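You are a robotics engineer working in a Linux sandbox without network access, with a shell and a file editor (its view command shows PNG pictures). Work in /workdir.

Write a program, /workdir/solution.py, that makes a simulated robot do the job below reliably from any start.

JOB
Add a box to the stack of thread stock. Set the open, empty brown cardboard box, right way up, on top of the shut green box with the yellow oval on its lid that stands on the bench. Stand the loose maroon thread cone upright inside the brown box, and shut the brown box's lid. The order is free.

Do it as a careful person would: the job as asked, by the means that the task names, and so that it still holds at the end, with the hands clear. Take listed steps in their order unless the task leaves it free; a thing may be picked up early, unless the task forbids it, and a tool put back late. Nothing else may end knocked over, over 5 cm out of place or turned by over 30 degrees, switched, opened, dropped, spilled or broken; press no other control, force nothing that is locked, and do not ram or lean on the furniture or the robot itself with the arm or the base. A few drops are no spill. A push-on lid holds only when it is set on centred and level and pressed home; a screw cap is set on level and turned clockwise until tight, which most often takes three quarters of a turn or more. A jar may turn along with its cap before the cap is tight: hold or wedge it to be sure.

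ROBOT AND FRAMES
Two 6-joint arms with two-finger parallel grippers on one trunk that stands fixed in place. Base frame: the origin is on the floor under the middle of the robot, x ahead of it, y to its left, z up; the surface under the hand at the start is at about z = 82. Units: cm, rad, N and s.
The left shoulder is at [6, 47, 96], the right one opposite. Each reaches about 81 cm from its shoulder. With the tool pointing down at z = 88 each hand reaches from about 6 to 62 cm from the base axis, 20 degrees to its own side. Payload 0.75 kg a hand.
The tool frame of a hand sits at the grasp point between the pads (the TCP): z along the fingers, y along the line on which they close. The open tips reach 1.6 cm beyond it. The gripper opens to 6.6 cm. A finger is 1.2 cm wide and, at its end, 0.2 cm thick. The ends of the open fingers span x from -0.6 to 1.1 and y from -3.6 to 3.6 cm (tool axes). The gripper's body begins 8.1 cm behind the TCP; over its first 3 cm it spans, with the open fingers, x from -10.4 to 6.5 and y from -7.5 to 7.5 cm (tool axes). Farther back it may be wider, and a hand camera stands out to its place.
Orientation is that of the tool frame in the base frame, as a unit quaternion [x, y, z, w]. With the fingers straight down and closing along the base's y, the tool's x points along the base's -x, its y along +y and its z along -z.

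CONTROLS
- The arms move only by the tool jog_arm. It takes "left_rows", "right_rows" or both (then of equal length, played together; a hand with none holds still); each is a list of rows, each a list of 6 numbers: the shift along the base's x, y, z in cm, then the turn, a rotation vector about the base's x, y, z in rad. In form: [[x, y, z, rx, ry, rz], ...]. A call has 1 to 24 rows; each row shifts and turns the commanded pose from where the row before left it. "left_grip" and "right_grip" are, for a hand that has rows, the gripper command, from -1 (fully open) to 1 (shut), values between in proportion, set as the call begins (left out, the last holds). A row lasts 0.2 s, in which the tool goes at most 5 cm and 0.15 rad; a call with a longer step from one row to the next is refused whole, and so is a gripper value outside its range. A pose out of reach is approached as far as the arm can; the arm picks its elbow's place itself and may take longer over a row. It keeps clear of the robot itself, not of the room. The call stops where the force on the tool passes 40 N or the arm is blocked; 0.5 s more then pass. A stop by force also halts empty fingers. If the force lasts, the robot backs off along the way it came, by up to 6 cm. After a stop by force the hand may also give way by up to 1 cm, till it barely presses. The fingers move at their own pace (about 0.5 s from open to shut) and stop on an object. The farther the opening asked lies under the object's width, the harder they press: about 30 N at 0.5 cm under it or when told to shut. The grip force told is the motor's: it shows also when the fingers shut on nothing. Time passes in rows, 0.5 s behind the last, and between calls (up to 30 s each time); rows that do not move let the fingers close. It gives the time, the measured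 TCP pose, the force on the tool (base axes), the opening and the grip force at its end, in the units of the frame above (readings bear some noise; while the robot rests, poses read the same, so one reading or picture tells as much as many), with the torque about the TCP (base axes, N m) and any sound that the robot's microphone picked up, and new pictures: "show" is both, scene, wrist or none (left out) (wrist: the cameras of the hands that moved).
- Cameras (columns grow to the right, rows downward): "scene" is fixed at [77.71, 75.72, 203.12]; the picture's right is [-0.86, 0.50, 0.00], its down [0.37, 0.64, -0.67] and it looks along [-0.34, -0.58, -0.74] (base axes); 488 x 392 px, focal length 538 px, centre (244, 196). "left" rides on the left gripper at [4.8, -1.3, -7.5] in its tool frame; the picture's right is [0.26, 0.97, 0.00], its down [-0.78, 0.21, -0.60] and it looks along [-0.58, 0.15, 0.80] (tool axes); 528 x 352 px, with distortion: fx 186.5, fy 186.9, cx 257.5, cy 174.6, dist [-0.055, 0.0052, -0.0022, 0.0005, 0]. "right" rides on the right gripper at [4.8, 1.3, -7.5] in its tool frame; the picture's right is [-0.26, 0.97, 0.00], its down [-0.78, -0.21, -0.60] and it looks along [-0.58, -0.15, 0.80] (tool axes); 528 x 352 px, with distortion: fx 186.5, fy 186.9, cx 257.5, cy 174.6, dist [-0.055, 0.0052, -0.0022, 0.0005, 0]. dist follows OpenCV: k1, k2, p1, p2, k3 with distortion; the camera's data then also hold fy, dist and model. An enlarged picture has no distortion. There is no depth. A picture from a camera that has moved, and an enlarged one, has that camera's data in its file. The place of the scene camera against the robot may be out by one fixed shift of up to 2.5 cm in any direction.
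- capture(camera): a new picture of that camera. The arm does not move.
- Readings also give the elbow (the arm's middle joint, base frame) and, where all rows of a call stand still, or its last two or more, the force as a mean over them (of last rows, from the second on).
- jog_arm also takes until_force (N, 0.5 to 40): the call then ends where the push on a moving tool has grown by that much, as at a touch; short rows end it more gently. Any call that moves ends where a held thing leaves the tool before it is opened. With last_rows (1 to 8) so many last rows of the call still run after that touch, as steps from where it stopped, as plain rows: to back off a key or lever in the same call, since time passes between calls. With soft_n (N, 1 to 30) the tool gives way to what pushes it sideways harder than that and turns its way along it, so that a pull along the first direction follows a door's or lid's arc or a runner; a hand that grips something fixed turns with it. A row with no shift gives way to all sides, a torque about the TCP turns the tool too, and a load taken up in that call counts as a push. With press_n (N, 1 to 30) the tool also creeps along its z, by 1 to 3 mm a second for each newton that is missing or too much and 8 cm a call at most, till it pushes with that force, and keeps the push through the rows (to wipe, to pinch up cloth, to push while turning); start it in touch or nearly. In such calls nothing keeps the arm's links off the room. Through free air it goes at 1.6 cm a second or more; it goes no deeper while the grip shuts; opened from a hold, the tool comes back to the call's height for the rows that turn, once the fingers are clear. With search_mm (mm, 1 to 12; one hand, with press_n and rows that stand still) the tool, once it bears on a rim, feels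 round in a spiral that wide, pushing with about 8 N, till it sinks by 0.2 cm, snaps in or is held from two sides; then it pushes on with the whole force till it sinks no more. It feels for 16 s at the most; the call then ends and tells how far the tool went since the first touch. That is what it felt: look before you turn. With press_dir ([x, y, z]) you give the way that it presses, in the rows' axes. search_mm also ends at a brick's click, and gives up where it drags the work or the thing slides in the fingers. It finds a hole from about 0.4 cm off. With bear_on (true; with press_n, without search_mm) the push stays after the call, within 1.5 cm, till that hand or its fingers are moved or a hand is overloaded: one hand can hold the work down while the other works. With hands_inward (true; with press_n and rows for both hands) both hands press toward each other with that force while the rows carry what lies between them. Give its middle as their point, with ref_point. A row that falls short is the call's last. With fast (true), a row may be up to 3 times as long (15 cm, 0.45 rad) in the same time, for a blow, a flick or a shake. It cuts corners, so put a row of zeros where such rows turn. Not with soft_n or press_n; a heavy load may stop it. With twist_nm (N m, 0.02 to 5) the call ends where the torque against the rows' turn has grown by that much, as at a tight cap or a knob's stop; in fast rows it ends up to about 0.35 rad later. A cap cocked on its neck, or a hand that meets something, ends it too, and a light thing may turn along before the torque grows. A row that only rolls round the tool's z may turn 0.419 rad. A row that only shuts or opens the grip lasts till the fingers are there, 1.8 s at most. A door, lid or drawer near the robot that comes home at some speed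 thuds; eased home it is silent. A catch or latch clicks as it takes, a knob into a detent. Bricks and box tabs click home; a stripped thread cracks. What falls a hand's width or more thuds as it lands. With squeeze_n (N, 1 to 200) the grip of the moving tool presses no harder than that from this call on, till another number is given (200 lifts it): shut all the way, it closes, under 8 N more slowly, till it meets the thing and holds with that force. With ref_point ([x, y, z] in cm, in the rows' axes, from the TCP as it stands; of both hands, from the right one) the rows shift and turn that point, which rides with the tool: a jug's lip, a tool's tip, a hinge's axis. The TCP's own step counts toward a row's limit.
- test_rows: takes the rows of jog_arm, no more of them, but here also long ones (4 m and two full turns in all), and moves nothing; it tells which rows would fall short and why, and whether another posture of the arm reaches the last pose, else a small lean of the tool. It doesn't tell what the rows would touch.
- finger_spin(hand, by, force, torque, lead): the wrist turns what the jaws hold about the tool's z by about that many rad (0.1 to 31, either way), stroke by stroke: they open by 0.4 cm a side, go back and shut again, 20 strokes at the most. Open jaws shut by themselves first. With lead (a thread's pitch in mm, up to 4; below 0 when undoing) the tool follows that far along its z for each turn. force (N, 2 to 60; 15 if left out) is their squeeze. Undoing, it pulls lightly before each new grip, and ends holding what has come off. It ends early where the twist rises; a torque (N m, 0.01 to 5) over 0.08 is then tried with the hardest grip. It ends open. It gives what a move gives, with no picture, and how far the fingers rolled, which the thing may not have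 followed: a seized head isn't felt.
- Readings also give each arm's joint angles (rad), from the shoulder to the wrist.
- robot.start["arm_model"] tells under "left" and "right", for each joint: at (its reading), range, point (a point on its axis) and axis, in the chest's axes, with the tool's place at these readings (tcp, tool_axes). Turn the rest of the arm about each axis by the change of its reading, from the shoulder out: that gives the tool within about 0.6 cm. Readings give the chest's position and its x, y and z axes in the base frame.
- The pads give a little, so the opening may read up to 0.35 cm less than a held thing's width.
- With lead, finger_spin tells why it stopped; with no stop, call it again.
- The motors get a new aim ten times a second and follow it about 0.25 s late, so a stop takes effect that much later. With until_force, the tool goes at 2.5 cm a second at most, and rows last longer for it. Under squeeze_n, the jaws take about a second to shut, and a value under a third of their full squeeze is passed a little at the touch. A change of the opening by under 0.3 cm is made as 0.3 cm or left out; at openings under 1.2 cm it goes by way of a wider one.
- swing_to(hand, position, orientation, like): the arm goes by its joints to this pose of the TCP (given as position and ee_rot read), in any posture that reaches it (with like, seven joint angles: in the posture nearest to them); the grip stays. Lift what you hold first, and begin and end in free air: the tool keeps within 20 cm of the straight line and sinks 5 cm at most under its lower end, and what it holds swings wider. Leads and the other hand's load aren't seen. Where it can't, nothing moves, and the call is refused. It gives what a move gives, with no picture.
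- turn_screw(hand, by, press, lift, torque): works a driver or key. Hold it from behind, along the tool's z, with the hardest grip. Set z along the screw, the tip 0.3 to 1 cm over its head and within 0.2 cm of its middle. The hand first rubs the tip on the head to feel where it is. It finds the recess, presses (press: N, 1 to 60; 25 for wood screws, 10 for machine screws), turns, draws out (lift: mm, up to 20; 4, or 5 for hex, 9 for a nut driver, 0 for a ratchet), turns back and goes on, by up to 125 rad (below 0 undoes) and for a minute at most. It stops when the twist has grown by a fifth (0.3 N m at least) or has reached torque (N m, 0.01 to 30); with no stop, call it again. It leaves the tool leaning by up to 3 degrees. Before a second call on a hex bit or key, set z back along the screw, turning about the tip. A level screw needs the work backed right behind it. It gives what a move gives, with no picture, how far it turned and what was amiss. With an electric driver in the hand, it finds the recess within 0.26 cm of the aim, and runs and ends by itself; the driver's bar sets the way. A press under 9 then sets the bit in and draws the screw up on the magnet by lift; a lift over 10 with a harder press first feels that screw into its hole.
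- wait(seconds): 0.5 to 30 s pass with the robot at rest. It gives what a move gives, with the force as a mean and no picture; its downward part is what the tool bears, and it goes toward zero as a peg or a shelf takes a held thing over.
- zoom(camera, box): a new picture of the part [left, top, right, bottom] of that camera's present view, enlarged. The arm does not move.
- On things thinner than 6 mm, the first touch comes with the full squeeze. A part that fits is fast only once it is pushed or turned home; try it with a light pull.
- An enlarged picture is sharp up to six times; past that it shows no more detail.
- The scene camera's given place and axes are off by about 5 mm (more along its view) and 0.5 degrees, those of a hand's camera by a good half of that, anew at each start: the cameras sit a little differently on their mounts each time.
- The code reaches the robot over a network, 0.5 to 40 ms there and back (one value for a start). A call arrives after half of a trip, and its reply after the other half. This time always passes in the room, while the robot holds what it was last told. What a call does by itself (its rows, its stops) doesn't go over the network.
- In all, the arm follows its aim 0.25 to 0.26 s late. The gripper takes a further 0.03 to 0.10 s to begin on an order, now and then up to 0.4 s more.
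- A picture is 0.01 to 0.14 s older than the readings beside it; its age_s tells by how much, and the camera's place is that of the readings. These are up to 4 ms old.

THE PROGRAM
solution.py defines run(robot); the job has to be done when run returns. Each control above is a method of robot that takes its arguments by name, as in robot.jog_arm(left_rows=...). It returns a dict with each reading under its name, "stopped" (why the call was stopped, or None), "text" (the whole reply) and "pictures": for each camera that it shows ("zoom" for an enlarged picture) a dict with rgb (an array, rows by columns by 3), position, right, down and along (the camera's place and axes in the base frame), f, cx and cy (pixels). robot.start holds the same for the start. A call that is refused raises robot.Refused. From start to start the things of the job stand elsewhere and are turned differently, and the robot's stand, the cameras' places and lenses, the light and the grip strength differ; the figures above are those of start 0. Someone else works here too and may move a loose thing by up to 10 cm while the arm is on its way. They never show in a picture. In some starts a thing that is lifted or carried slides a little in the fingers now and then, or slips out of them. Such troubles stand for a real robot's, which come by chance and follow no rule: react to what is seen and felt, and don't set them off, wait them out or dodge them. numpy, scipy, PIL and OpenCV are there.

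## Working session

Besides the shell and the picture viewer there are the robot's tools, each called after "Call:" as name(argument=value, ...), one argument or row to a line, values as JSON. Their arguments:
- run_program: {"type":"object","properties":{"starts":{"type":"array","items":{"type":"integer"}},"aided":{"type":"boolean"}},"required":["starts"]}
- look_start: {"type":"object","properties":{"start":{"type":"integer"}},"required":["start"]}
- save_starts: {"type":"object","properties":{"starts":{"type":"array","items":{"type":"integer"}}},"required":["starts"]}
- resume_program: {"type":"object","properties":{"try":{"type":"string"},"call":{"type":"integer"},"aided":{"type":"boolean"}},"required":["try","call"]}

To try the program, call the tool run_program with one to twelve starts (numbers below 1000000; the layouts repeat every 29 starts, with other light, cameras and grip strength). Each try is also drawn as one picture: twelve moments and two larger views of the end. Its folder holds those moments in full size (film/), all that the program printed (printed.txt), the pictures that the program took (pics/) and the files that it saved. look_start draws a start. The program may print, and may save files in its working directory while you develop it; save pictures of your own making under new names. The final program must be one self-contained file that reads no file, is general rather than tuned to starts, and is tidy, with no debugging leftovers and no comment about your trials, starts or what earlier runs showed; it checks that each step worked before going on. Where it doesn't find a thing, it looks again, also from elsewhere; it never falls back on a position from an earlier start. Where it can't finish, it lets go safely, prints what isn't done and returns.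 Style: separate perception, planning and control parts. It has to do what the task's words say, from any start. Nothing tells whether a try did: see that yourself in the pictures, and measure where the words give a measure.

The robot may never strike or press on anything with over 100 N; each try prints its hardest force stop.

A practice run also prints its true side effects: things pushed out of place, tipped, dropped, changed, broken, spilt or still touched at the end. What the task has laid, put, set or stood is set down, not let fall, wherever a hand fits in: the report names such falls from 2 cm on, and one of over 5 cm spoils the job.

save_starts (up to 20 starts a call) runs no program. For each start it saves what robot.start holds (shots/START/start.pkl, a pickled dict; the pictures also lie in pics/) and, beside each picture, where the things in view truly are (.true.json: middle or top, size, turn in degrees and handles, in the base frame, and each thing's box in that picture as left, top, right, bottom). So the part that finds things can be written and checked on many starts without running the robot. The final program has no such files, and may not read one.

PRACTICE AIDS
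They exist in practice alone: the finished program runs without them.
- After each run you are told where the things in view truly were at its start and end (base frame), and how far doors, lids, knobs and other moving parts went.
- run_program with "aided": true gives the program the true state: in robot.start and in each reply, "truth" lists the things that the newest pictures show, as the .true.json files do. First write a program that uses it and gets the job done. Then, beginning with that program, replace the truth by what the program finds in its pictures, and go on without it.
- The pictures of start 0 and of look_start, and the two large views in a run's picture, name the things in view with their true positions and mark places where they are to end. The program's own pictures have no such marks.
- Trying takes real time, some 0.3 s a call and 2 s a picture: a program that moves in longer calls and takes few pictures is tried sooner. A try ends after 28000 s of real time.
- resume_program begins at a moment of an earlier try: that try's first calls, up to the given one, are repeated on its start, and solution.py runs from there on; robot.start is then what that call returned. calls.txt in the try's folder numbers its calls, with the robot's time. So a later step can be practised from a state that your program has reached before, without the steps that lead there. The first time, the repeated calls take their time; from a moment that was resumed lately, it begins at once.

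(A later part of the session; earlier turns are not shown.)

```bash
cd /workdir; cat src/b_perception.py
```

```text
# ======================================================================================
# Perception
# ======================================================================================

Fit = namedtuple('Fit', 'pose score seen surprise swing', defaults=[0.0, np.eye(3)])


def sample(image, uv):
    """Bilinear samples of an image at pixel places of any shape."""
    flat = uv.reshape(-1, 2).astype(np.float32)
    count = len(flat)
    flat = np.resize(flat, (-(-count // 1024), 1024, 2))
    values = cv2.remap(image, flat, None, cv2.INTER_LINEAR, borderMode=cv2.BORDER_CONSTANT)
    return values.reshape((-1,) + image.shape[2:])[:count].reshape(uv.shape[:-1] + image.shape[2:])


def circle(count):
    angles = np.linspace(0, 2 * np.pi, count + 1)
    return np.stack([np.cos(angles), np.sin(angles), 0 * angles], 1)


def rectangle(half_x, half_y):
    return np.array([[1, 1, 0], [-1, 1, 0], [-1, -1, 0], [1, -1, 0], [1, 1, 0]]) * [half_x, half_y, 0]


class View:
    """A picture, its camera, and the part of it that the robot does not hide."""

    def __init__(self, picture, correction=Pose([0, 0, 0])):
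        self.rgb = np.asarray(picture['rgb'])
        self.origin = correction(picture['position'])
        self.axes = unit(np.array([picture[key] for key in ('right', 'down', 'along')], float))
        self.axes = self.axes @ correction.R.T
        self.focal = np.array([picture['f'], picture.get('fy', picture['f'])], float)
        self.centre = np.array([picture['cx'], picture['cy']], float) - 0.5
        self.dist = picture.get('dist')
        self.size = np.array(self.rgb.shape[1::-1])
        self.free = np.zeros(self.rgb.shape[:2], np.float32)
        self.free[2:-2, 2:-2] = 1
        log = np.log(cv2.GaussianBlur(self.rgb.astype(np.float32), (0, 0), 0.7) + 12)
        self.light = log.mean(2)
        self.red = log[..., 0] - log[..., 1]
        self.yellow = log[..., 1] - log[..., 2]
        self.fields = {}

    def project(self, points):
        local = (points - self.origin) @ self.axes.T
        depth = np.maximum(local[..., 2], 0.35 * norm(local) + 1e-6)
        x, y = local[..., 0] / depth, local[..., 1] / depth
        if self.dist is not None:
            k1, k2, p1, p2, k3 = self.dist
            r2 = x * x + y * y
            gain = 1 + r2 * (k1 + r2 * (k2 + r2 * k3))
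            x, y = (x * gain + 2 * p1 * x * y + p2 * (r2 + 2 * x * x),
                    y * gain + p1 * (r2 + 2 * y * y) + 2 * p2 * x * y)
        return np.stack([x, y], -1) * self.focal + self.centre

    def scale(self, point):
        """Pixels per cm at a point."""
        return self.focal[0] / np.maximum(norm(point - self.origin), 3.0)

    def typical(self, image):
        return np.median(image[self.free > 0]) if self.free.any() else np.median(image)

    def hide(self, points, margin=4):
        """Leave out the part of the picture that the hull of these points covers."""
        hull = cv2.convexHull(np.round(self.project(points)).astype(np.int32))
        cv2.fillConvexPoly(self.free, hull, 0)
        cv2.polylines(self.free, [hull], True, 0, 2 * margin + 1)

    def hide_box(self, pose, size, behind):
        """Leave out a box that stands between the camera and a place behind it."""
        if norm(pose.p - self.origin) < norm(behind - self.origin):
            self.hide(pose(np.array(list(itertools.product((-1, 1), (-1, 1), (0.05, 1)))) * size), 0)

    def hide_balls(self, centres, radii):
        for centre, uv, radius in zip(centres, self.project(centres), radii):
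            cv2.circle(self.free, (int(uv[0]), int(uv[1])), int(radius * self.scale(centre)), 0, -1)

    def edges(self, blur):
        """Edge direction (as a doubled angle) times a saturating strength, for each pixel."""
        blur = round(2 * max(blur, 0.5)) / 2
        if blur not in self.fields:
            if 'sharp' not in self.fields:
                image = np.dstack([self.light, 3 * self.red, 2 * self.yellow])
                gx, gy = (cv2.Scharr(cv2.GaussianBlur(image, (0, 0), 0.6), -1, dx, 1 - dx) / 32
                          for dx in (1, 0))
                tensor = cv2.GaussianBlur(np.dstack([(gx * gx - gy * gy).sum(2), 2 * (gx * gy).sum(2),
                                                     (gx * gx + gy * gy).sum(2)]), (0, 0), 0.8)
                floor = 5 * self.typical(tensor[..., 2]) + 1e-5
                self.fields['sharp'] = tensor[..., :2] / (tensor[..., 2:] + floor)
            field = self.fields['sharp'] * self.free[..., None]
            self.fields[blur] = cv2.GaussianBlur(field, (0, 0), blur) if blur > 0.5 else field
        return self.fields[blur]


class Shape:
    """Edges of a thing as short strokes, and the flat panels that can hide them."""

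    slack = 0.25    # how far real edges stray from the model's
    doubt = 20      # strokes counted as missed, so that a few lucky ones do not make a fit

    def __init__(self, brown=False):
        self.brown = brown
        self.points, self.tangents, self.panels = np.zeros((0, 3)), np.zeros((0, 3)), []

    def add_curve(self, points):
        self.points = np.vstack([self.points, (points[1:] + points[:-1]) / 2])
        self.tangents = np.vstack([self.tangents, unit(np.diff(points, axis=0))])

    def add_lines(self, corners):
        for a, b in zip(corners[:-1], corners[1:]):
            self.add_curve(np.linspace(a, b, int(np.ceil(norm(np.subtract(b, a)))) + 1))

    def add_panel(self, corner, side_a, side_b):
        sides = np.array([side_a, side_b, unit(np.cross(side_a, side_b))], float)
        self.panels.append((np.array(corner, float), np.linalg.inv(sides)))

    def add_walls(self, half_x, half_y, height):
        ring = rectangle(half_x, half_y)
        for a, b in zip(ring[:-1], ring[1:]):
            self.add_panel(a, b - a, height * UP)

    def add_corners(self, half_x, half_y, bottom, top):
        """The edges of a box, but for those round its top."""
        ring = rectangle(half_x, half_y)
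        self.add_lines(ring + bottom * UP)
        for corner in ring[:-1]:
            self.add_lines([corner + bottom * UP, corner + top * UP])

    def visible(self, points, eye):
        """Which of these points are seen from the eye; both are in the thing's frame."""
        clear = np.ones(len(points), bool)
        for corner, to_panel in self.panels:
            a, b = (points - corner) @ to_panel, (eye - corner) @ to_panel
            crossing = (a[:, 2] * b[2] < 0) & (np.abs(a[:, 2]) > 0.05)
            hit = a + (b - a) * (a[:, 2] / (a[:, 2] - b[2] + 1e-12))[:, None]
            clear &= ~(crossing & (np.abs(hit[:, :2] - 0.5) < 0.5).all(1))
        return clear

    def strokes(self, eye):
        keep = self.visible(self.points, eye)
        return self.points[keep], self.tangents[keep]


def brown_shape(lid):
    shape = Shape(brown=True)
    x, y, z = BROWN
    shape.add_walls(x - WALL / 2, y - WALL / 2, z)
    shape.add_corners(x + 0.05, y + 0.05, 0, z)
    shape.add_corners(x - WALL, y - WALL, WALL, z)
    shape.add_lines(rectangle(x - 0.1, y - 0.05) + (z + 0.1) * UP)
    frame, y = lid_frame(lid), y + 0.15
    corners = frame([[0, -y, 0.1], [LID_LENGTH, -y, 0.15], [LID_LENGTH, y, 0.15], [0, y, 0.1]])
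    clear_of_rim = 0.6 / (LID_LENGTH * np.sin(np.radians(np.clip(lid, 0.1, 90))))
    if clear_of_rim < 1:
        ends = corners[[0, 3]] + clear_of_rim * (corners[[1, 2]] - corners[[0, 3]])
        shape.add_lines([ends[0], corners[1], corners[2], ends[1]])
    shape.add_panel(corners[0], corners[1] - corners[0], corners[3] - corners[0])
    flap = frame(FLAP * [[1, -1, 0], [1, -1, 1], [1, 1, 1], [1, 1, 0]])
    if lid > 10:
        shape.add_lines(flap)
        shape.add_panel(flap[0], flap[1] - flap[0], flap[3] - flap[0])
    return shape


def green_shape():
    shape = Shape()
    x, y, z = GREEN
    shape.add_walls(x, y, z)
    shape.add_corners(x, y, 0, z)
    shape.add_lines(rectangle(x, y) + z * UP)
    shape.add_panel([-x, -y, z], [2 * x, 0, 0], [0, 2 * y, 0])
    shape.add_curve(circle(48) * [4.05, 8.55, 0] + z * UP)
    for side in (-x, x):
        shape.add_curve(circle(48)[:, ::-1] * [0, 8.4, 3.7] + [side, 0, 5.8])
    return shape


class ConeShape:
    """The cone's outline and rims, which depend on where it is seen from."""

    slack = 0.08
    doubt = 10
    brown = False

    def strokes(self, eye):
        shape = Shape()
        ring = circle(20) @ about('z', heading(eye)).T
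        far = np.hypot(eye[0], eye[1])
        (z0, r0), (z1, r1), (z2, r2), (z3, r3), (z4, r4) = CONE_PROFILE
        slope = (r1 - r2) / (z2 - z1)
        limb = np.degrees(np.arccos(np.clip((r1 - slope * (eye[2] - z1)) / max(far, 1e-6), -1, 1)))
        for angle in (limb, -limb):
            out = about('z', heading(eye) + angle)[:, 0]
            shape.add_curve(np.linspace(r1 * out + z1 * UP, r2 * out + z2 * UP, 13))
        near = int(np.clip(limb / 18, 2, 8))
        near_arc = np.vstack([ring[-near - 1:-1], ring[:near + 1]])
        far_arc = ring[near + 1:-near - 1]
        shape.add_curve(near_arc * r0 + z0 * UP)
        shape.add_curve(near_arc * r1 + z1 * UP)
        shape.add_curve(far_arc * r2 + z2 * UP)
        shape.add_curve(near_arc[::2] * r3 + z3 * UP)
        shape.add_curve(ring * (r4 - 0.1) + z4 * UP)
        return shape.points, shape.tangents


def cone_hull():
    return np.vstack([circle(12) * radius + z * UP for z, radius in CONE_PROFILE])


def hide_fingers(view, tool, opening):
    for side in (-1, 1):
        cuts = np.array([[[x, side * (opening / 2 + y), z] for x in (x0, x1) for y in (0, y1)]
                         for z, x0, x1, y1 in FINGER])
        for pair in zip(cuts[:-1], cuts[1:]):
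            view.hide(tool(np.vstack(pair)), 7)


def stroke_pixels(view, points, tangents):
    """Where strokes lie in the picture, and their normals there."""
    uv = view.project(points)
    along = unit(view.project(points + 0.1 * tangents) - uv)
    return uv, along[..., ::-1] * [-1, 1]


def edge_response(field, uv, normals):
    value = sample(field, uv)
    nx, ny = normals[..., 0], normals[..., 1]
    return value[..., 0] * (nx * nx - ny * ny) + value[..., 1] * 2 * nx * ny


def grid(centre, radius, step):
    ticks = np.arange(-radius, radius + step / 2, step)
    return centre + np.stack(np.meshgrid(ticks, ticks, [0.0], indexing='ij'), -1)[:, :, 0]


def best_peaks(scores, count, width=3):
    peaks = np.argwhere(scores == maximum_filter(scores, width, mode='nearest'))
    return peaks[np.argsort(-scores[tuple(peaks.T)])[:count]]


def grid_search(view, shape, guess, radius, turns, count):
    """The most promising poses that the guess can be slid and turned to on its level."""
    step = max(radius / 20, 2.5 * shape.slack, 0.4)
    centre = guess.p
    places = grid(centre, radius, step)[:, :, None]
    rotations = [about('z', turn) @ guess.R for turn in turns]
    field = view.edges(0.6 * step * view.scale(centre))
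    scores = []
    for R in rotations:
        points, tangents = shape.strokes((view.origin - centre) @ R)
        uv, normals = stroke_pixels(view, places + points[::2] @ R.T, tangents[::2] @ R.T)
        scores.append(edge_response(field, uv, normals).sum(-1) / np.sqrt(uv.shape[-2]))
    return [Pose(places[i, j, 0], rotations[k]) for k, i, j in best_peaks(np.array(scores), count)]


class Belief:
    """Where a thing is expected, and by how much it may seem off: in place, height and bearing,
    and by a swing about a pivot, as when the hand that bears the camera or the thing is skewed."""

    def __init__(self, pose, place, bearing, height=0.05, swing=0.5, pivot=None):
        self.pose, self.place, self.bearing = pose, place, bearing
        lever = np.zeros(3) if pivot is None else pose.p - pivot
        self.swings = np.hstack([np.cross(np.eye(3), lever), np.eye(3)])
        self.swing = np.radians(swing)
        own = np.r_[place, place, height, np.radians([0.2, 0.2, bearing])]
        self.arguments = height, swing, pivot
        self.stiffness = np.linalg.inv(np.diag(own ** 2) + self.swing ** 2 * self.swings.T @ self.swings)

    def moved(self, pose, place=None, bearing=None):
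        return Belief(pose, place or self.place, bearing or self.bearing, *self.arguments)

    def offset(self, pose):
        return np.r_[pose.p - self.pose.p, to_rotvec(pose.R @ self.pose.R.T)]

    def surprise(self, pose):
        return float(self.offset(pose) @ self.stiffness @ self.offset(pose))

    def swing_shown(self, pose):
        """The likeliest swing, given that the thing appears in this pose."""
        return from_rotvec(self.swing ** 2 * self.swings @ self.stiffness @ self.offset(pose))


def merit(fit):
    return fit.score - 0.004 * fit.surprise


def refine(view, shape, pose, belief):
    """Pull a pose onto the picture's edges, as far as the belief lets it go."""
    field = view.edges(0)
    for reach in np.geomspace(5 * shape.slack, 0.8 * shape.slack, 14):
        points, tangents = shape.strokes(pose.inverse()(view.origin))
        points = pose(points)
        uv, normals = stroke_pixels(view, points, tangents @ pose.R.T)
        scale = view.scale(points)
        width = np.maximum(reach * scale, 1.2)
        steps = np.linspace(-2.5, 2.5, 41)
        offsets = steps * width[:, None]
        profile = edge_response(field, uv[:, None] + offsets[..., None] * normals[:, None], normals[:, None])
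        weight = np.maximum(profile, 0) ** 3 * np.exp(-0.5 * steps ** 2)
        pull = (weight * offsets).sum(1) / (weight.sum(1) + 1e-9)
        trust = weight.max(1) / (weight.max(1) + 0.1) / ((1 + 2 * shape.slack * scale) ** 2 + 0.1 * width ** 2)
        moves = [np.broadcast_to(axis, points.shape) for axis in np.eye(3)]
        moves += [np.cross(axis, points - pose.p) for axis in np.eye(3)]
        slope = np.stack([((view.project(points + 0.01 * move) - uv) * normals).sum(1) / 0.01
                          for move in moves], 1)
        step = np.linalg.solve(slope.T * trust @ slope + belief.stiffness,
                               slope.T @ (trust * pull) - belief.stiffness @ belief.offset(pose))
        pose = Pose(pose.p + step[:3], from_rotvec(step[3:]) @ pose.R)
    return judge(view, shape, pose)._replace(surprise=belief.surprise(pose), swing=belief.swing_shown(pose))


def judge(view, shape, pose):
    """How well the edges in view bear a pose out, and how many cm of edge are in view."""
    points, tangents = shape.strokes(pose.inverse()(view.origin))
    points = pose(points)
    uv, normals = stroke_pixels(view, points, tangents @ pose.R.T)
    free = sample(view.free, uv) > 0.9
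    offsets = np.linspace(-1, 1, 7) * np.maximum(shape.slack * view.scale(points), 1.0)[:, None]
    profile = edge_response(view.edges(0), uv[:, None] + offsets[..., None] * normals[:, None],
                            normals[:, None])
    return Fit(pose, float(profile.max(1)[free].sum() / (free.sum() + shape.doubt)), int(free.sum()))


def maroon_contrast(view, places, R):
    """How much more maroon than its surroundings a cone's body would be, at each place."""
    maroon = np.minimum(view.red - view.yellow, 2 * view.red + 0.1)
    maroon = np.maximum(maroon - view.typical(maroon), 0)
    layers = np.dstack([maroon * view.free, view.free])
    axis = places[..., None, :] + np.linspace(1.5, 6, 7)[:, None] * R[:, 2]
    across = unit(np.cross(R[:, 2], view.origin - axis))
    front = np.cross(across, R[:, 2])

    def mean(offsets, forward):
        total = sum(sample(layers, view.project(axis + offset * across + forward * front)).mean(-2)
                    for offset in offsets) / len(offsets)
        return total[..., 0] / np.maximum(total[..., 1], 0.5)

    return mean((-1.2, -0.6, 0.0, 0.6, 1.2), 1.3) - mean((-3.8, -3.0, 3.0, 3.8), 0.0)


def looks_green(view, pose):
    """Whether most of a brown box's outline would be filled with green."""
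    ticks = np.linspace(-0.8, 0.8, 5)
    uv = view.project(pose(np.array(list(itertools.product(ticks, ticks, (0.2, 0.5, 0.8)))) * BROWN))
    red = sample(view.red, uv)[sample(view.free, uv) > 0.9]
    return len(red) > 20 and np.percentile(red, 35) < view.typical(view.red) - 0.13


def locate(view, shape, belief, radius=0.0, turn=0, count=6):
    """The best fit of a shape. With a radius the thing may lie anywhere within it and within
    that turn; without, it keeps to the belief."""
    seeds = [belief.pose] + grid_search(view, shape, belief.pose, radius or 1.5 + 2 * belief.place,
                                        np.arange(-(turn or 6), (turn or 6) + 1, 6), count)
    fits = [refine(view, shape, seed, belief.moved(seed, 4, 10) if radius else belief) for seed in seeds]
    return max((fit._replace(score=0.0) if shape.brown and looks_green(view, fit.pose) else fit
                for fit in fits), key=merit)


def lid_angle(view, pose, expected):
    """The brown box's lid angle: the expected one, unless clearly more edges bear out another."""
    def support(angle):
        fit = judge(view, brown_shape(angle), pose)
        return fit.score * (fit.seen + Shape.doubt) - 0.4 * fit.seen - min(abs(angle - expected), 10)
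    return float(max([expected, *range(0, 131, 2)], key=support))


def locate_cone(view, belief, radius, turns=(0,)):
    """The best fit of the cone, by outline and colour, near a standing or lying guess."""
    places = grid(belief.pose.p, radius, 0.6)
    rotations = [about('z', turn) @ belief.pose.R for turn in turns]
    contrast = np.array([maroon_contrast(view, places, R) for R in rotations])
    best = Fit(belief.pose, 0.0, 0)
    for k, i, j in best_peaks(contrast, 2 + len(turns) // 4, (3, 7, 7)):
        if contrast[k, i, j] < 0.08:
            break
        seed = belief.moved(Pose(places[i, j], rotations[k]))
        fit = locate(view, ConeShape(), seed, 2.4, 12 if len(turns) > 1 else 0, 4)
        colour = min(maroon_contrast(view, fit.pose.p, fit.pose.R) / 0.2, 1.0)
        if fit.score * colour > best.score:
            best = fit._replace(score=float(fit.score * colour))
    return best
```

```bash
cd /workdir; cat src/bb_eyes.py
```

```text
class Eyes:
    """Takes pictures and finds the things of the job in them."""

    KEPT, FOUND, SURE = 0.34, 0.44, 0.6     # scores for a thing in its place, elsewhere, beyond doubt

    def __init__(self, robot, arms):
        self.robot, self.arms = robot, arms
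        self.wide = View(robot.start['pictures']['scene'])
        self.scene_error = np.zeros(3)

    def correct_scene(self, error):
        """Take note that things appear shifted by this much more in the scene camera."""
        self.scene_error = self.scene_error + error
        self.wide.origin = self.wide.origin - error

    def scene(self, centre, radius):
        size = self.wide.size
        half = np.minimum(radius * self.wide.scale(centre) * size / size[1], size / 2)
        middle = np.clip(self.wide.project(centre), half, size - half)
        box = np.clip(np.r_[middle - half, middle + half], 0, np.r_[size, size])
        picture = self.robot.zoom(camera='scene', box=box.tolist())['pictures']['zoom']
        view = View(picture, Pose(-self.scene_error))
        for arm in self.arms:
            centres, radii = arm.reach.balls(arm.tool, hand_balls(arm.side, arm.opening))
            view.hide_balls(centres, radii + 0.8)
        return view

    def wrist(self, arm, cone_hold=None):
        picture = self.robot.capture(camera=arm.side)['pictures'][arm.side]
        view = View(picture, Pose([0, 0, 0]).turned(arm.skew, arm.tool.p))
        hide_fingers(view, arm.tool, arm.opening)
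        if cone_hold is not None:
            view.hide((arm.tool @ cone_hold)(cone_hull()), 8)
        return view

    @staticmethod
    def expect(arm, pose, place):
        """A belief about a thing at rest, for a hand's camera or else for the scene camera."""
        if arm is None:
            return Belief(pose, place, 0.4 + 0.7 * place)
        return Belief(pose, place, 0.4 + 0.7 * place, 0.15 + place / 4, arm.skew_doubt, arm.tool.p)

    @staticmethod
    def unskew(arm, fit):
        """Correct a hand's skew by its camera's fit of a level thing; gives the thing's pose."""
        arm.correct_skew(fit.swing.T)
        return fit.pose.turned(fit.swing.T, arm.tool.p).levelled()

    @staticmethod
    def sweep(view, shape, belief, radius, turn):
        """The best fit within a radius and a turn, made sure against better ones next to it."""
        fit = locate(view, shape, belief, radius, turn, 8 + int(radius + turn / 20))
        if norm(fit.pose.p - belief.pose.p) > radius / 2:
            again = locate(view, shape, belief.moved(fit.pose.levelled(belief.pose.p[2])), 6, 12)
            fit = max(fit, again, key=merit)
        return fit

    def track(self, view, shape, belief, radius=0, turn=0):
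        """The fit of a box where it is expected or, if clearly better, farther off; else None."""
        near = locate(view, shape, belief)
        if radius and merit(near) < self.SURE:
            far = self.sweep(view, shape, belief, radius, turn)
            if merit(far) > merit(near) + 0.1 and far.score > self.FOUND:
                return far
        return near if near.score > self.KEPT else None

    def search_scene(self, shape, spots, levels, turn):
        """Search round some spots for a box, and confirm the best fit in a close picture."""
        fits = []
        for x, y in spots:
            view = self.scene(np.array([x, y, BENCH_Z + 8]), 38)
            fits += [self.sweep(view, shape, Belief(standing(x, y, z, 270), 1, 1), 24, turn) for z in levels]
            if max(fit.score for fit in fits) > self.SURE - 0.05:
                break
        guess = max(fits, key=merit).pose
        fit = self.sweep(self.scene(guess([0, 0, 8]), 22), shape, Belief(guess.levelled(), 1, 1), 7, 18)
        return fit.pose if fit.score > self.FOUND else None

    def standing_cone(self, arm, view, place, radius):
        fit = locate_cone(view, self.expect(arm, Pose(place), 2), radius)
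        return fit.pose if fit.score > self.FOUND - 0.02 else None

    def held_cone(self, arm, hold):
        """The cone's pose in the tool frame, or None if it is not in the fingers."""
        fit = locate_cone(self.wrist(arm), Belief(arm.tool @ hold, 0.7, 1, 0.7, 5, arm.tool.p), 1.5)
        return arm.tool.inverse() @ fit.pose if fit.score > self.KEPT else None
```

```bash
cd /workdir; cat src/c_planning.py
```

```text
# ======================================================================================
# Planning
# ======================================================================================

Block = namedtuple('Block', 'pose half')
Transfer = namedtuple('Transfer', 'grasp goal')
Loading = namedtuple('Loading', 'setback lean height')

STACK_SETBACK = 2.3     # the brown box sits this much toward the green box's near end
PINCH_HEIGHTS = (7.3, 8.3)
PINCH_OPENING = 4.2
CONE_GRIP_HEIGHT = 6.0
CONE_RELEASE_OPENING = 4.5
CARRY_GAP = 4.0
ENTRY_RISE = 11.5


def tool_rotation(azimuth, lean):
    """Fingers that lean from straight down toward an azimuth, the camera on the low side."""
    return about('z', azimuth) @ about('y', 180 - lean)


def blend(a, b, share):
    return Pose(a.p + share * (b.p - a.p), from_rotvec(share * to_rotvec(b.R @ a.R.T)) @ a.R)


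def steps_between(a, b, length, radians):
    return int(np.ceil(max(norm(b.p - a.p) / length, norm(to_rotvec(b.R @ a.R.T)) / radians, 1e-3)))


def hand_balls(side, opening):
    """The hand as balls in the tool frame: rows of x, y, z and radius."""
    cuts = np.vstack([np.linspace(a, b, 3, endpoint=False) for a, b in zip(FINGER[:-1], FINGER[1:])])
    balls = [(x, sign * (opening / 2 + y - 0.2), z, 0.2) for sign in (-1, 1)
             for z, x0, x1, y in cuts for x in (x0 + 0.2, x1 - 0.2)]
    balls += [(x, y, -9.35, 1.5) for y in np.linspace(-6.3, 6.3, 7) for x in (-0.6, 1.3)]
    balls += [(x, y, z, 2.0) for y in (-0.8, 0.8) for x, z in ((-7.5, -13.5), (-9.5, -12.6))]
    camera_y = -1.3 if side == 'left' else 1.3
    balls += [(5.4, camera_y, -8.3, 1.4), (3.5, camera_y, -9.0, 0.6), (-0.7, 0, -12.5, 3.0),
              (-5, 0, -13.5, 1.5), (0, 0, -16.5, 3.5), (0, 0, -20, 3.8)]
    return np.array(balls)


def cone_balls(hold):
    return np.array([[*hold([0, 0, z]), radius] for z, radius in ((1.6, 2.5), (4.5, 2.1), (7.0, 1.8))])


def brown_blocks(box, lid):
    """The walls of the brown box, and last its lid and the lid's flap."""
    x, y, z = BROWN - [WALL / 2, WALL / 2, 0]
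    blocks = [Block(box @ Pose([sign * x, 0, z / 2]), [WALL / 2, BROWN[1], z / 2]) for sign in (-1, 1)]
    blocks += [Block(box @ Pose([0, sign * y, z / 2]), [BROWN[0], WALL / 2, z / 2]) for sign in (-1, 1)]
    flap = box @ lid_frame(lid)
    return blocks + [Block(flap @ Pose([LID_LENGTH / 2, 0, 0]), [6.1, 10.1, 0.2]),
                     Block(flap @ Pose([LID_LENGTH - 0.4, 0, -0.8]), [0.3, 9.8, 0.8])]


def solid_block(pose, size):
    return Block(pose @ Pose([0, 0, size[2] / 2]), size * [1, 1, 0.5])


BENCH = Block(Pose([0, 0, BENCH_Z - 5]), [200, 200, 5])


def gap(centres, radii, blocks):
    """The least distance between some balls and some blocks."""
    least = np.inf
    for pose, half in blocks:
        out = np.abs((centres - pose.p) @ pose.R) - half
        least = min(least, (norm(np.maximum(out, 0)) + np.minimum(out.max(1), 0) - radii).min())
    return least


class Reach:
    """What one arm can reach, and the room that it takes up."""

    EASY, LIMIT, UTMOST = 52.0, 57.0, 58.2      # from shoulder to wrist

    def __init__(self, side, start):
        model = start['arm_model'][side]
        chest = Pose(start['chest position'], np.array(start['chest axes'], float).T)
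        self.side = side
        self.shoulder, elbow, wrist = chest(model['point'])[[1, 3, 5]]
        self.upper, self.fore = norm(elbow - self.shoulder), norm(wrist - elbow)
        self.hand = norm(chest(model['tcp']) - wrist)

    def wrist(self, tool):
        return tool.p - self.hand * tool.R[:, 2]

    def stretch(self, tool):
        return norm(self.wrist(tool) - self.shoulder)

    def outward(self, point):
        return unit((point - self.shoulder) * [1, 1, 0])

    def elbow(self, wrist):
        line = wrist - self.shoulder
        length = np.clip(norm(line), 5.0, self.upper + self.fore - 0.1)
        rise = np.arcsin(unit(line)[2]) + np.arccos(
            (self.upper ** 2 + length ** 2 - self.fore ** 2) / (2 * self.upper * length))
        return self.shoulder + self.upper * (np.cos(rise) * self.outward(wrist) + np.sin(rise) * UP)

    def strain(self, tool):
        """0 for an easy pose; over 1 where the arm is stretched or a joint is near its end."""
        wrist = self.wrist(tool)
        forearm = unit(wrist - self.elbow(wrist))
        out = self.outward(wrist)
        level = np.array([-out[1], out[0], 0.0])
        bend_axis = unit(np.cross(forearm, tool.R[:, 2]))
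        bend, twist, roll = np.arccos(np.clip(
            [forearm @ tool.R[:, 2], level @ bend_axis, bend_axis @ tool.R[:, 1]], -1, 1))
        stretch = norm(wrist - self.shoulder)
        return max(0.0, (stretch - self.EASY) / (self.LIMIT - self.EASY), (26 - stretch) / 6,
                   (bend - 1.95) / 0.2, (0.5 - bend) / 0.25, (twist - 1.5) / 0.5, (roll - 2.5) / 0.35,
                   (0.3 - out[0]) / 0.5)

    def drawn_in(self, tool, limit=LIMIT):
        """The pose, shifted level toward the shoulder as far as the reach demands."""
        line = self.wrist(tool) - self.shoulder
        excess = np.hypot(line[0], line[1]) - np.sqrt(max(limit ** 2 - line[2] ** 2, 100.0))
        return tool.shifted(-max(excess, 0.0) * self.outward(self.wrist(tool)))

    def leaned_out(self, tool, limit=LIMIT):
        """The pose, turned about its grasp point as far as the reach demands."""
        axis = unit(np.cross(tool.R[:, 2], tool.p - self.shoulder))
        for angle in np.radians(np.arange(0, 41)):
            pose = Pose(tool.p, from_rotvec(angle * axis) @ tool.R)
            if self.stretch(pose) <= limit:
                break
        return pose

    def balls(self, tool, carried):
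        """Centres and radii of the given balls on the tool, and of the arm."""
        wrist = self.wrist(tool)
        elbow = self.elbow(wrist)
        arm = np.vstack([np.linspace(wrist, elbow, 11)[1:], np.linspace(elbow, self.shoulder, 7)])
        return np.vstack([tool(carried[:, :3]), arm]), np.r_[carried[:, 3], np.full(len(arm), 3.2)]

    def clearance(self, tools, carried, blocks):
        centres, radii = zip(*(self.balls(tool, carried) for tool in tools))
        return gap(np.vstack(centres), np.concatenate(radii), blocks)

    def blocks(self, tool):
        """The hand, with room for a load, and the forearm, as obstacles for the other arm."""
        wrist = self.wrist(tool)
        forearm = wrist - self.elbow(wrist)
        return [Block(tool @ Pose([-2, 0, -14.5]), [9, 7.5, 7]), Block(tool @ Pose([0, 0, -2]), [3, 5.5, 5.5]),
                Block(Pose(wrist - forearm / 2, turn_between(UP, unit(forearm))), [4, 4, self.fore / 2 + 4])]

    def facing_out(self, azimuth, distance, z, lean=0.0):
        spot = self.shoulder * [1, 1, 0] + about('z', azimuth) @ [distance, 0, z]
        return Pose(spot, tool_rotation(azimuth, lean))


def route(reach, start, goal, carried, blocks, detours=()):
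    """Waypoints to the goal: straight, over the top or by a detour, whichever keeps clearest."""
    def lifted(pose, z):
        return reach.drawn_in(pose.raised(max(z - pose.p[2], 0)), reach.LIMIT - 1)

    def cost(waypoints):
        total = len(waypoints)
        for a, b in zip([start] + waypoints, waypoints):
            count = steps_between(a, b, 2.0, 0.12)
            for share in np.arange(1, count + 1) / count:
                tool = reach.drawn_in(blend(a, b, share), reach.UTMOST)
                room = reach.clearance([tool], carried, blocks)
                total += 0.3 + max(4 - room, 0) ** 3 + 20 * max(reach.strain(tool) - 1, 0)
        return total

    home = reach.facing_out(heading(goal.p - reach.shoulder), 26, BENCH_Z + 31, 15)
    options = [[goal]] + [list(detour) + [goal] for detour in detours]
    for z in BENCH_Z + np.array([19, 27, 33, 39]):
        options += [[lifted(start, z), goal], [lifted(goal, z), goal],
                    [lifted(start, z), lifted(goal, z), goal],
                    [lifted(start, z), home, lifted(goal, z), goal]]
    return min(options, key=cost)


def viewing_poses(reach, spot, azimuths):
    """Poses high over the bench from which the hand's camera takes in the place round a spot."""
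    poses = []
    for azimuth in azimuths:
        place = spot * [1, 1, 0] + about('z', azimuth) @ [-13, 0, BENCH_Z + 30]
        poses.append(reach.drawn_in(Pose(place, tool_rotation(azimuth, 18)), reach.EASY + 2))
    return [pose for pose in poses if reach.strain(pose) < 1]


def pinch_viewpoint(reach, pinch, blocks):
    """A pose above and behind a pinch from which the whole box is seen."""
    azimuth = heading(np.cross(pinch.R[:, 1], UP))
    place = pinch.p + about('z', azimuth) @ [-9, 0, 13]
    balls = hand_balls(reach.side, FULL_OPEN)
    for _ in range(8):
        pose = reach.drawn_in(Pose(place, tool_rotation(azimuth, 28)), reach.LIMIT - 1)
        if reach.clearance([pose], balls, blocks) > 3.5:
            break
        place = place + 1.5 * UP
    return pose


def pinch_standoff(reach, pinch):
    """A pose just short of a pinch, with the camera still clear of the box's rim."""
    slant = pinch.R[:, 2] * [1, 1, 0]
    return reach.drawn_in(pinch.raised(6.5).shifted(-unit(slant) * max(16 * norm(slant) - 6.5, 0)), reach.UTMOST)


def parking_pose(reach, eye, sights):
    """A resting pose in which the arm hides least of the given points from the eye."""
    outward = 1 if reach.side == 'left' else -1
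    lines = np.vstack([np.linspace(point, eye, 40) for point in sights])

    def merit(tool):
        centres, radii = reach.balls(tool, hand_balls(reach.side, FULL_OPEN))
        return min((norm(centres[:, None] - lines) - radii[:, None]).min(), 6.0)

    return max((reach.facing_out(outward * azimuth, distance, BENCH_Z + 30)
                for azimuth in (0, 15, 30) for distance in (24, 19)), key=merit)


def stack_pose(green, setback=STACK_SETBACK):
    """Where the brown box goes: in line with the green box, its hinge toward the left arm."""
    yaw = 270 + wrap(green.yaw - 270, 180)
    return standing(*green.p[:2], green.p[2] + GREEN[2], yaw) @ Pose([0, -setback, 0])


def wall_grasps(side, lid):
    """Pinches on the brown box's walls that clear its lid, each with its drawback."""
    options = []
    for lean, z in itertools.product(range(-10, 61, 5), PINCH_HEIGHTS):
        shallow = 0.6 * (z - PINCH_HEIGHTS[0])
        for end, x in itertools.product((-1, 1), (-2.7, -2.0, -1.3, -0.6, 0.8)):
            spot = [x, end * (BROWN[1] - WALL / 2), z]
            options.append((Pose(spot, tool_rotation(180, lean)), shallow + 0.12 * abs(x + 0.7)))
        for azimuth, y in itertools.product((-90, 90), (-3, 0, 3)):
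            spot = [BROWN[0] - WALL / 2, y, z]
            options.append((Pose(spot, tool_rotation(azimuth, lean)), shallow + 0.1 * abs(y)))
    balls = hand_balls(side, PINCH_OPENING)
    blocks = brown_blocks(Pose([0, 0, 0]), lid)
    grasps = []
    for grasp, drawback in options:
        centres = grasp(balls[:, :3])
        lid_room, wall_room = (gap(centres, balls[:, 3], part) for part in (blocks[4:], blocks[:4]))
        if lid_room > 1.5 and wall_room > 0.35:
            grasps.append((grasp, drawback + 0.2 * max(3.5 - lid_room, 0) + 0.5 * max(1.5 - wall_room, 0)))
    return grasps


def plan_transfer(reach, box, lid, green):
    """How to pinch the brown box and where to take it: onto the green box or, if no single
    grasp reaches both places, first to a handier place on the bench."""
    grasps = wall_grasps(reach.side, lid)
    drawbacks = np.array([drawback for _, drawback in grasps])
    balls = hand_balls(reach.side, PINCH_OPENING)
    blocks = [solid_block(green, GREEN)]

    def costs(pose):
        values = []
        for grasp, _ in grasps:
            tool = pose @ grasp
            strain = max(reach.strain(tool), reach.strain(tool.raised(CARRY_GAP - 1)))
            room = reach.clearance([tool], balls, blocks) if strain < 1.5 else 0.0
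            values.append(strain ** 2 + 30 * max(strain - 1, 0) + 3 * max(2 - room, 0) ** 2)
        return np.array(values)

    goal = stack_pose(green)
    here, there = costs(box) + drawbacks, costs(goal)
    best = np.argmin(here + there)
    plans = [((here + there)[best], Transfer(grasps[best][0], goal))]
    if plans[0][0] > 2.5:
        for x, y, yaw in itertools.product((0, 4), (-24, -29), range(160, 281, 20)):
            rest = standing(green.p[0] + x, green.p[1] + y, BENCH_Z, yaw)
            between = costs(rest)
            best = np.argmin(here + between)
            total = 2.0 + (here + between)[best] + (between + drawbacks + there).min()
            plans.append((total, Transfer(grasps[best][0], rest)))
    return min(plans, key=lambda plan: plan[0])[1]


def carry_waypoints(reach, start, end, height):
    """Tool poses that lift a load to a height, draw it toward the arm and take it over the end."""
    top = start.raised(max(height - start.p[2], 2.5))
    lift = top.p[2] - start.p[2]
    if lift < 6:
        return [reach.drawn_in(top), Pose([*end.p[:2], top.p[2]], end.R)]
    top = reach.drawn_in(top.shifted(-3 * reach.outward(top.p)), reach.LIMIT - 3)
    return [start.raised(2.5), top, Pose([*end.p[:2], top.p[2]], end.R)]


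def cone_hold(lean, height):
    """The cone in the tool frame when it is taken with this lean, at this height."""
    return Pose([0, 0, height], tool_rotation(0, lean)).inverse()


def room_inside(reach, tool, balls, blocks):
    """The room that the hand has in the brown box. The face of the lid may be leaned on a little,
    as the hinge gives way."""
    centres = tool(balls[:, :3])
    hard, soft = gap(centres, balls[:, 3], blocks[:4] + blocks[5:]), gap(centres, balls[:, 3], blocks[4:5])
    return min(hard, 0.8 + 0.6 * soft) - 1.5 * max(reach.strain(tool) - 0.9, 0) - 1.0 * (hard < 0.15)


def roomiest(reach, tool, balls, blocks, shift, turn):
    """The pose with most room, of those nudged by about so many cm on the level and degrees."""
    def nudged(v):
        return Pose(tool.p + shift * np.r_[v[:2], 0], from_rotvec(np.radians(turn) * v[2:]) @ tool.R)

    def cost(v):
        return (-min(room_inside(reach, nudged(v), balls, blocks), 2.5) + 4 * max(reach.strain(nudged(v)) - 1, 0)
                + 0.15 * v @ v + 0.3 * (v @ v) ** 2)

    v = np.zeros(5)
    for size in (0.7, 0.3):
        simplex = v + np.vstack([np.zeros(5), size * np.eye(5)])
        v = minimize(cost, v, method='Nelder-Mead', options={'initial_simplex': simplex, 'maxfev': 200}).x
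    return nudged(v)


def loaded_hand(side, hold):
    return np.vstack([hand_balls(side, CONE_RELEASE_OPENING), cone_balls(hold)])


def best_spot(reach, box, lid, hold):
    """The tool pose with most room in which the held cone stands in the box, and that room."""
    balls, blocks = loaded_hand(reach.side, hold), brown_blocks(box, lid)
    tools = [box @ standing(x, y, WALL, turn) @ hold.inverse()
             for x, y, turn in itertools.product((0, 0.7, 1.4, 2.1), (-6, -4.5, -3, -1.5), range(10, 101, 10))]
    rooms = [room_inside(reach, tool, balls, blocks) if reach.strain(tool) < 1.6 else -9 for tool in tools]
    return tools[np.argmax(rooms)], max(rooms)


def plan_loading(reach, green):
    """How far to set the box back on the green box while it is filled, and how to hold the cone.
    A small setback and a low, safe grip are best, as long as they leave the hand room."""
    def merit(option):
        setback, lean, height = option
        box = stack_pose(green, setback).shifted(0.5 * reach.outward(green.p))
        room = best_spot(reach, box, LID_OPEN, cone_hold(lean, height))[1]
        return min(room, 1.3) - 0.4 * height - 0.25 * (setback > STACK_SETBACK) - 0.03 * setback

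    return Loading(*max(itertools.product((STACK_SETBACK, 4.5, 6.5), range(10, 36, 5), (5.9, 6.6)), key=merit))


def entry_path(reach, box, lid, hold):
    """Tool poses from above the box down to where the held cone stands in it; None if out of reach."""
    balls, blocks = loaded_hand(reach.side, hold), brown_blocks(box, lid)
    poses = [roomiest(reach, best_spot(reach, box, lid, hold)[0], balls, blocks, 1.0, 2.5)]
    for _ in range(6):
        poses.append(roomiest(reach, poses[-1].raised(ENTRY_RISE / 6), balls, blocks, 0.9, 4.0))
    return poses[::-1] if max(reach.stretch(pose) for pose in poses) < Reach.UTMOST else None


def doorstep(reach, box, above):
    """A pose just outside the box's near end, from which the hand comes in past the lid."""
    x, _, z = box.inverse()(above.p)
    return reach.leaned_out(Pose(box([x + 1, -BROWN[1] - 7, z + 1]), above.R))


def around_lid(box, start, goal):
    """Detours that lead round the near end of the open lid."""
    corners = [[(-15, -21, 20)], [(-15, -21, 20), (-3, -21, 20)], [(-7, -21, 20)], [(-5, -20, 24), (-15, -19, 22)]]
    return [[Pose(box(corner), blend(start, goal, (k + 1) / (len(way) + 1)).R) for k, corner in enumerate(way)]
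            for way in corners]


def plan_cone_grasp(reach, cone, leans, blocks):
    """A tool pose on the standing cone, with the earliest of the leans that has room."""
    balls = hand_balls(reach.side, FULL_OPEN)
    ahead = heading(cone - reach.shoulder)

    def cost(option):
        rank, turn, tool = option
        poses = [tool, tool.backed(3), tool.backed(7), tool.raised(5)]
        strain = max(reach.strain(pose) for pose in poses)
        room = reach.clearance(poses, balls, blocks)
        return (3 * rank + abs(turn) / 100 + strain ** 2 + 30 * max(strain - 1, 0)
                + max(3 - room, 0) ** 2 + 30 * max(0.8 - room, 0))

    return min(((rank, turn, Pose(cone + CONE_GRIP_HEIGHT * UP, tool_rotation(ahead + turn, lean)))
                for rank, lean in enumerate(leans) for turn in range(-90, 91, 10)), key=cost)[2]


def backstop_pose(box):
    """Open fingertips against the box's front wall, which keep it from tipping under the lid."""
    R = box.R @ tool_rotation(180, 60)
    return Pose(box([BROWN[0] + 0.1, -2, 7.0]) - 1.6 * R[:, 2], R)


def plan_lid_sweep(reach, box, lid):
    """Poses of the shut fingers whose tips push the lid over from behind, down to the rim.
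    The tips slide toward the hinge on the way, so that their drag holds the box down."""
    body = hand_balls(reach.side, 0.0)
    body = body[body[:, 2] < -2]
    angles = np.r_[np.arange(lid + 22, 14, -9.0), 12.0]

    def poses(y, turn, last_lean):
        tools = []
        for angle in angles:
            R = box.R @ tool_rotation(turn, np.interp(angle, [30, 100], [last_lean, 62]))
            tip = (box @ lid_frame(angle))([np.interp(angle, [20, 50, 115], [9.5, 8.3, 9.8]), y, 0.5])
            tools.append(Pose(tip - 1.6 * R[:, 2], R))
        return tools

    def cost(option):
        tools = poses(*option)
        strain = max(reach.strain(tool) for tool in tools)
        room = min(reach.clearance([tool], body, brown_blocks(box, min(angle, lid)))
                   for tool, angle in zip(tools[::3], angles[::3]))
        y, turn, last_lean = option
        return (strain ** 2 + 30 * max(strain - 1, 0) + max(1.2 - room, 0) * 5
                + abs(y + 2) / 10 + abs(turn) / 60 + abs(last_lean - 40) / 40)

    return poses(*min(itertools.product((-2, -4), (0, 15, 30), (40, 47, 54, 60)), key=cost))
```

```bash
cd /workdir; cat src/d_control.py
```

```text
# ======================================================================================
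# Control
# ======================================================================================

class Setback(Exception):
    """A step did not go as planned; the job looks at things again and carries on."""


class Link:
    """The robot, and its newest readings."""

    def __init__(self, robot):
        self.robot, self.readings = robot, robot.start

    def jog(self, **arguments):
        self.readings = self.robot.jog_arm(**arguments)
        return self.readings['stopped']


class Arm:
    """Moves one hand along poses, and makes up for the sag and friction of its joints."""

    FREE, CARRY, FINE = (4.0, 0.13), (2.4, 0.08), (1.2, 0.05)   # cm and rad in the longest row

    def __init__(self, link, side):
        self.link, self.side = link, side
        self.reach = Reach(side, link.readings)
        self.skew = np.eye(3)       # from the orientation as read to the one the cameras show
        self.sighted = None         # where the skew was measured last
        self.resync()

    def read(self, name):
        return self.link.readings[f'{self.side}_{name}']

    @property
    def tool(self):
        return Pose(self.read('position'), self.skew @ Rotation.from_quat(self.read('ee_rot')).as_matrix())

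    @property
    def opening(self):
        return self.read('width')

    @property
    def skew_doubt(self):
        """By how many degrees the skew may have changed since it was measured."""
        if self.sighted is None:
            return 3.5
        move = self.sighted.inverse() @ self.tool
        return min(1 + 0.06 * norm(move.p) + 2 * norm(to_rotvec(move.R)), 3.0)

    def resync(self):
        self.aim = self.tool
        self.command = Pose(self.aim.p, self.skew.T @ self.aim.R)
        self.bias = np.zeros(6)

    def correct_skew(self, R):
        """Take note that the hand is truly turned by R from where it was thought to be."""
        self.skew = from_rotvec(to_rotvec(R @ self.skew))
        self.aim = Pose(self.aim.p, R @ self.aim.R)
        self.sighted = self.tool

    def jog(self, rows, **options):
        stopped = self.link.jog(**{f'{self.side}_rows': rows}, **options)
        if stopped:
            self.resync()
            raise Setback(f'the {self.side} arm stopped: {stopped}')

    def play(self, poses):
        rows = []
        for pose in poses:
            command = Pose(pose.p + self.bias[:3], from_rotvec(self.bias[3:]) @ self.skew.T @ pose.R)
            count = steps_between(self.command, command, 4.8, 0.145)
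            row = np.r_[command.p - self.command.p, to_rotvec(command.R @ self.command.R.T)] / count
            rows += [row.tolist()] * count
            self.command, self.aim = command, pose
        for first in range(0, len(rows), 24):
            self.jog(rows[first:first + 24])

    def error(self):
        tool = self.tool
        return np.r_[self.aim.p - tool.p, to_rotvec(self.aim.R @ tool.R.T)]

    def learn(self, gain=1.0):
        limit = [5, 5, 5, 0.25, 0.25, 0.25]
        self.bias = np.clip(self.bias + gain * self.error(), np.negative(limit), limit)

    def glide(self, goal, pace):
        """Ease along the straight line to the goal, as far as it is within reach."""
        start = self.aim
        count = steps_between(start, goal, pace[0] / 1.5, pace[1] / 1.5)
        pieces = int(np.ceil(count / 22))
        shares = np.linspace(0, 1, int(np.ceil(count / pieces)) + 1)[1:]
        for piece in range(pieces):
            self.play([self.reach.drawn_in(blend(start, goal, (piece + share) / pieces), Reach.UTMOST)
                       for share in shares ** 2 * (3 - 2 * shares)])

    def settle(self, tolerance=0.25):
        for _ in range(3):
            error = self.error()
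            if norm(error[:3]) < tolerance and norm(error[3:]) < tolerance / 12:
                break
            self.learn()
            self.play([self.aim])

    def follow(self, waypoints, pace, tolerance=0.25):
        for waypoint in waypoints[:-1]:
            self.glide(waypoint, pace)
            self.settle(1.2)
        self.glide(waypoints[-1], pace)
        self.settle(tolerance)

    def creep(self, waypoints, stride=1.6):
        """Go in short strides, each of which makes up for the error of the one before."""
        for goal in waypoints:
            start = self.aim
            count = steps_between(start, goal, stride, 0.08)
            for share in np.arange(1, count + 1) / count:
                self.glide(blend(start, goal, share), self.FINE)
                self.learn(0.8)

    def set_down(self, goal, beyond):
        """Lower the hand to the goal, and up to so far beyond it, till it meets something.
        Tells whether it did."""
        self.creep([goal.raised(min(1.2, self.aim.p[2] - goal.p[2]))], 1.2)
        while self.aim.p[2] > goal.p[2] - beyond - 0.5:
            self.glide(self.aim.raised(-0.5), self.FINE)
            if self.error()[2] < -0.6:
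                return True
        return False

    def ease_off(self):
        """Stop pressing down."""
        self.glide(self.aim.raised(max(-self.error()[2] - 0.15, 0)), self.FINE)

    def grip(self, opening, **options):
        value = float(np.clip(1 - 2 * opening / FULL_OPEN, -1, 1))
        self.jog([[0.0] * 6], **{f'{self.side}_grip': value}, **options)
```

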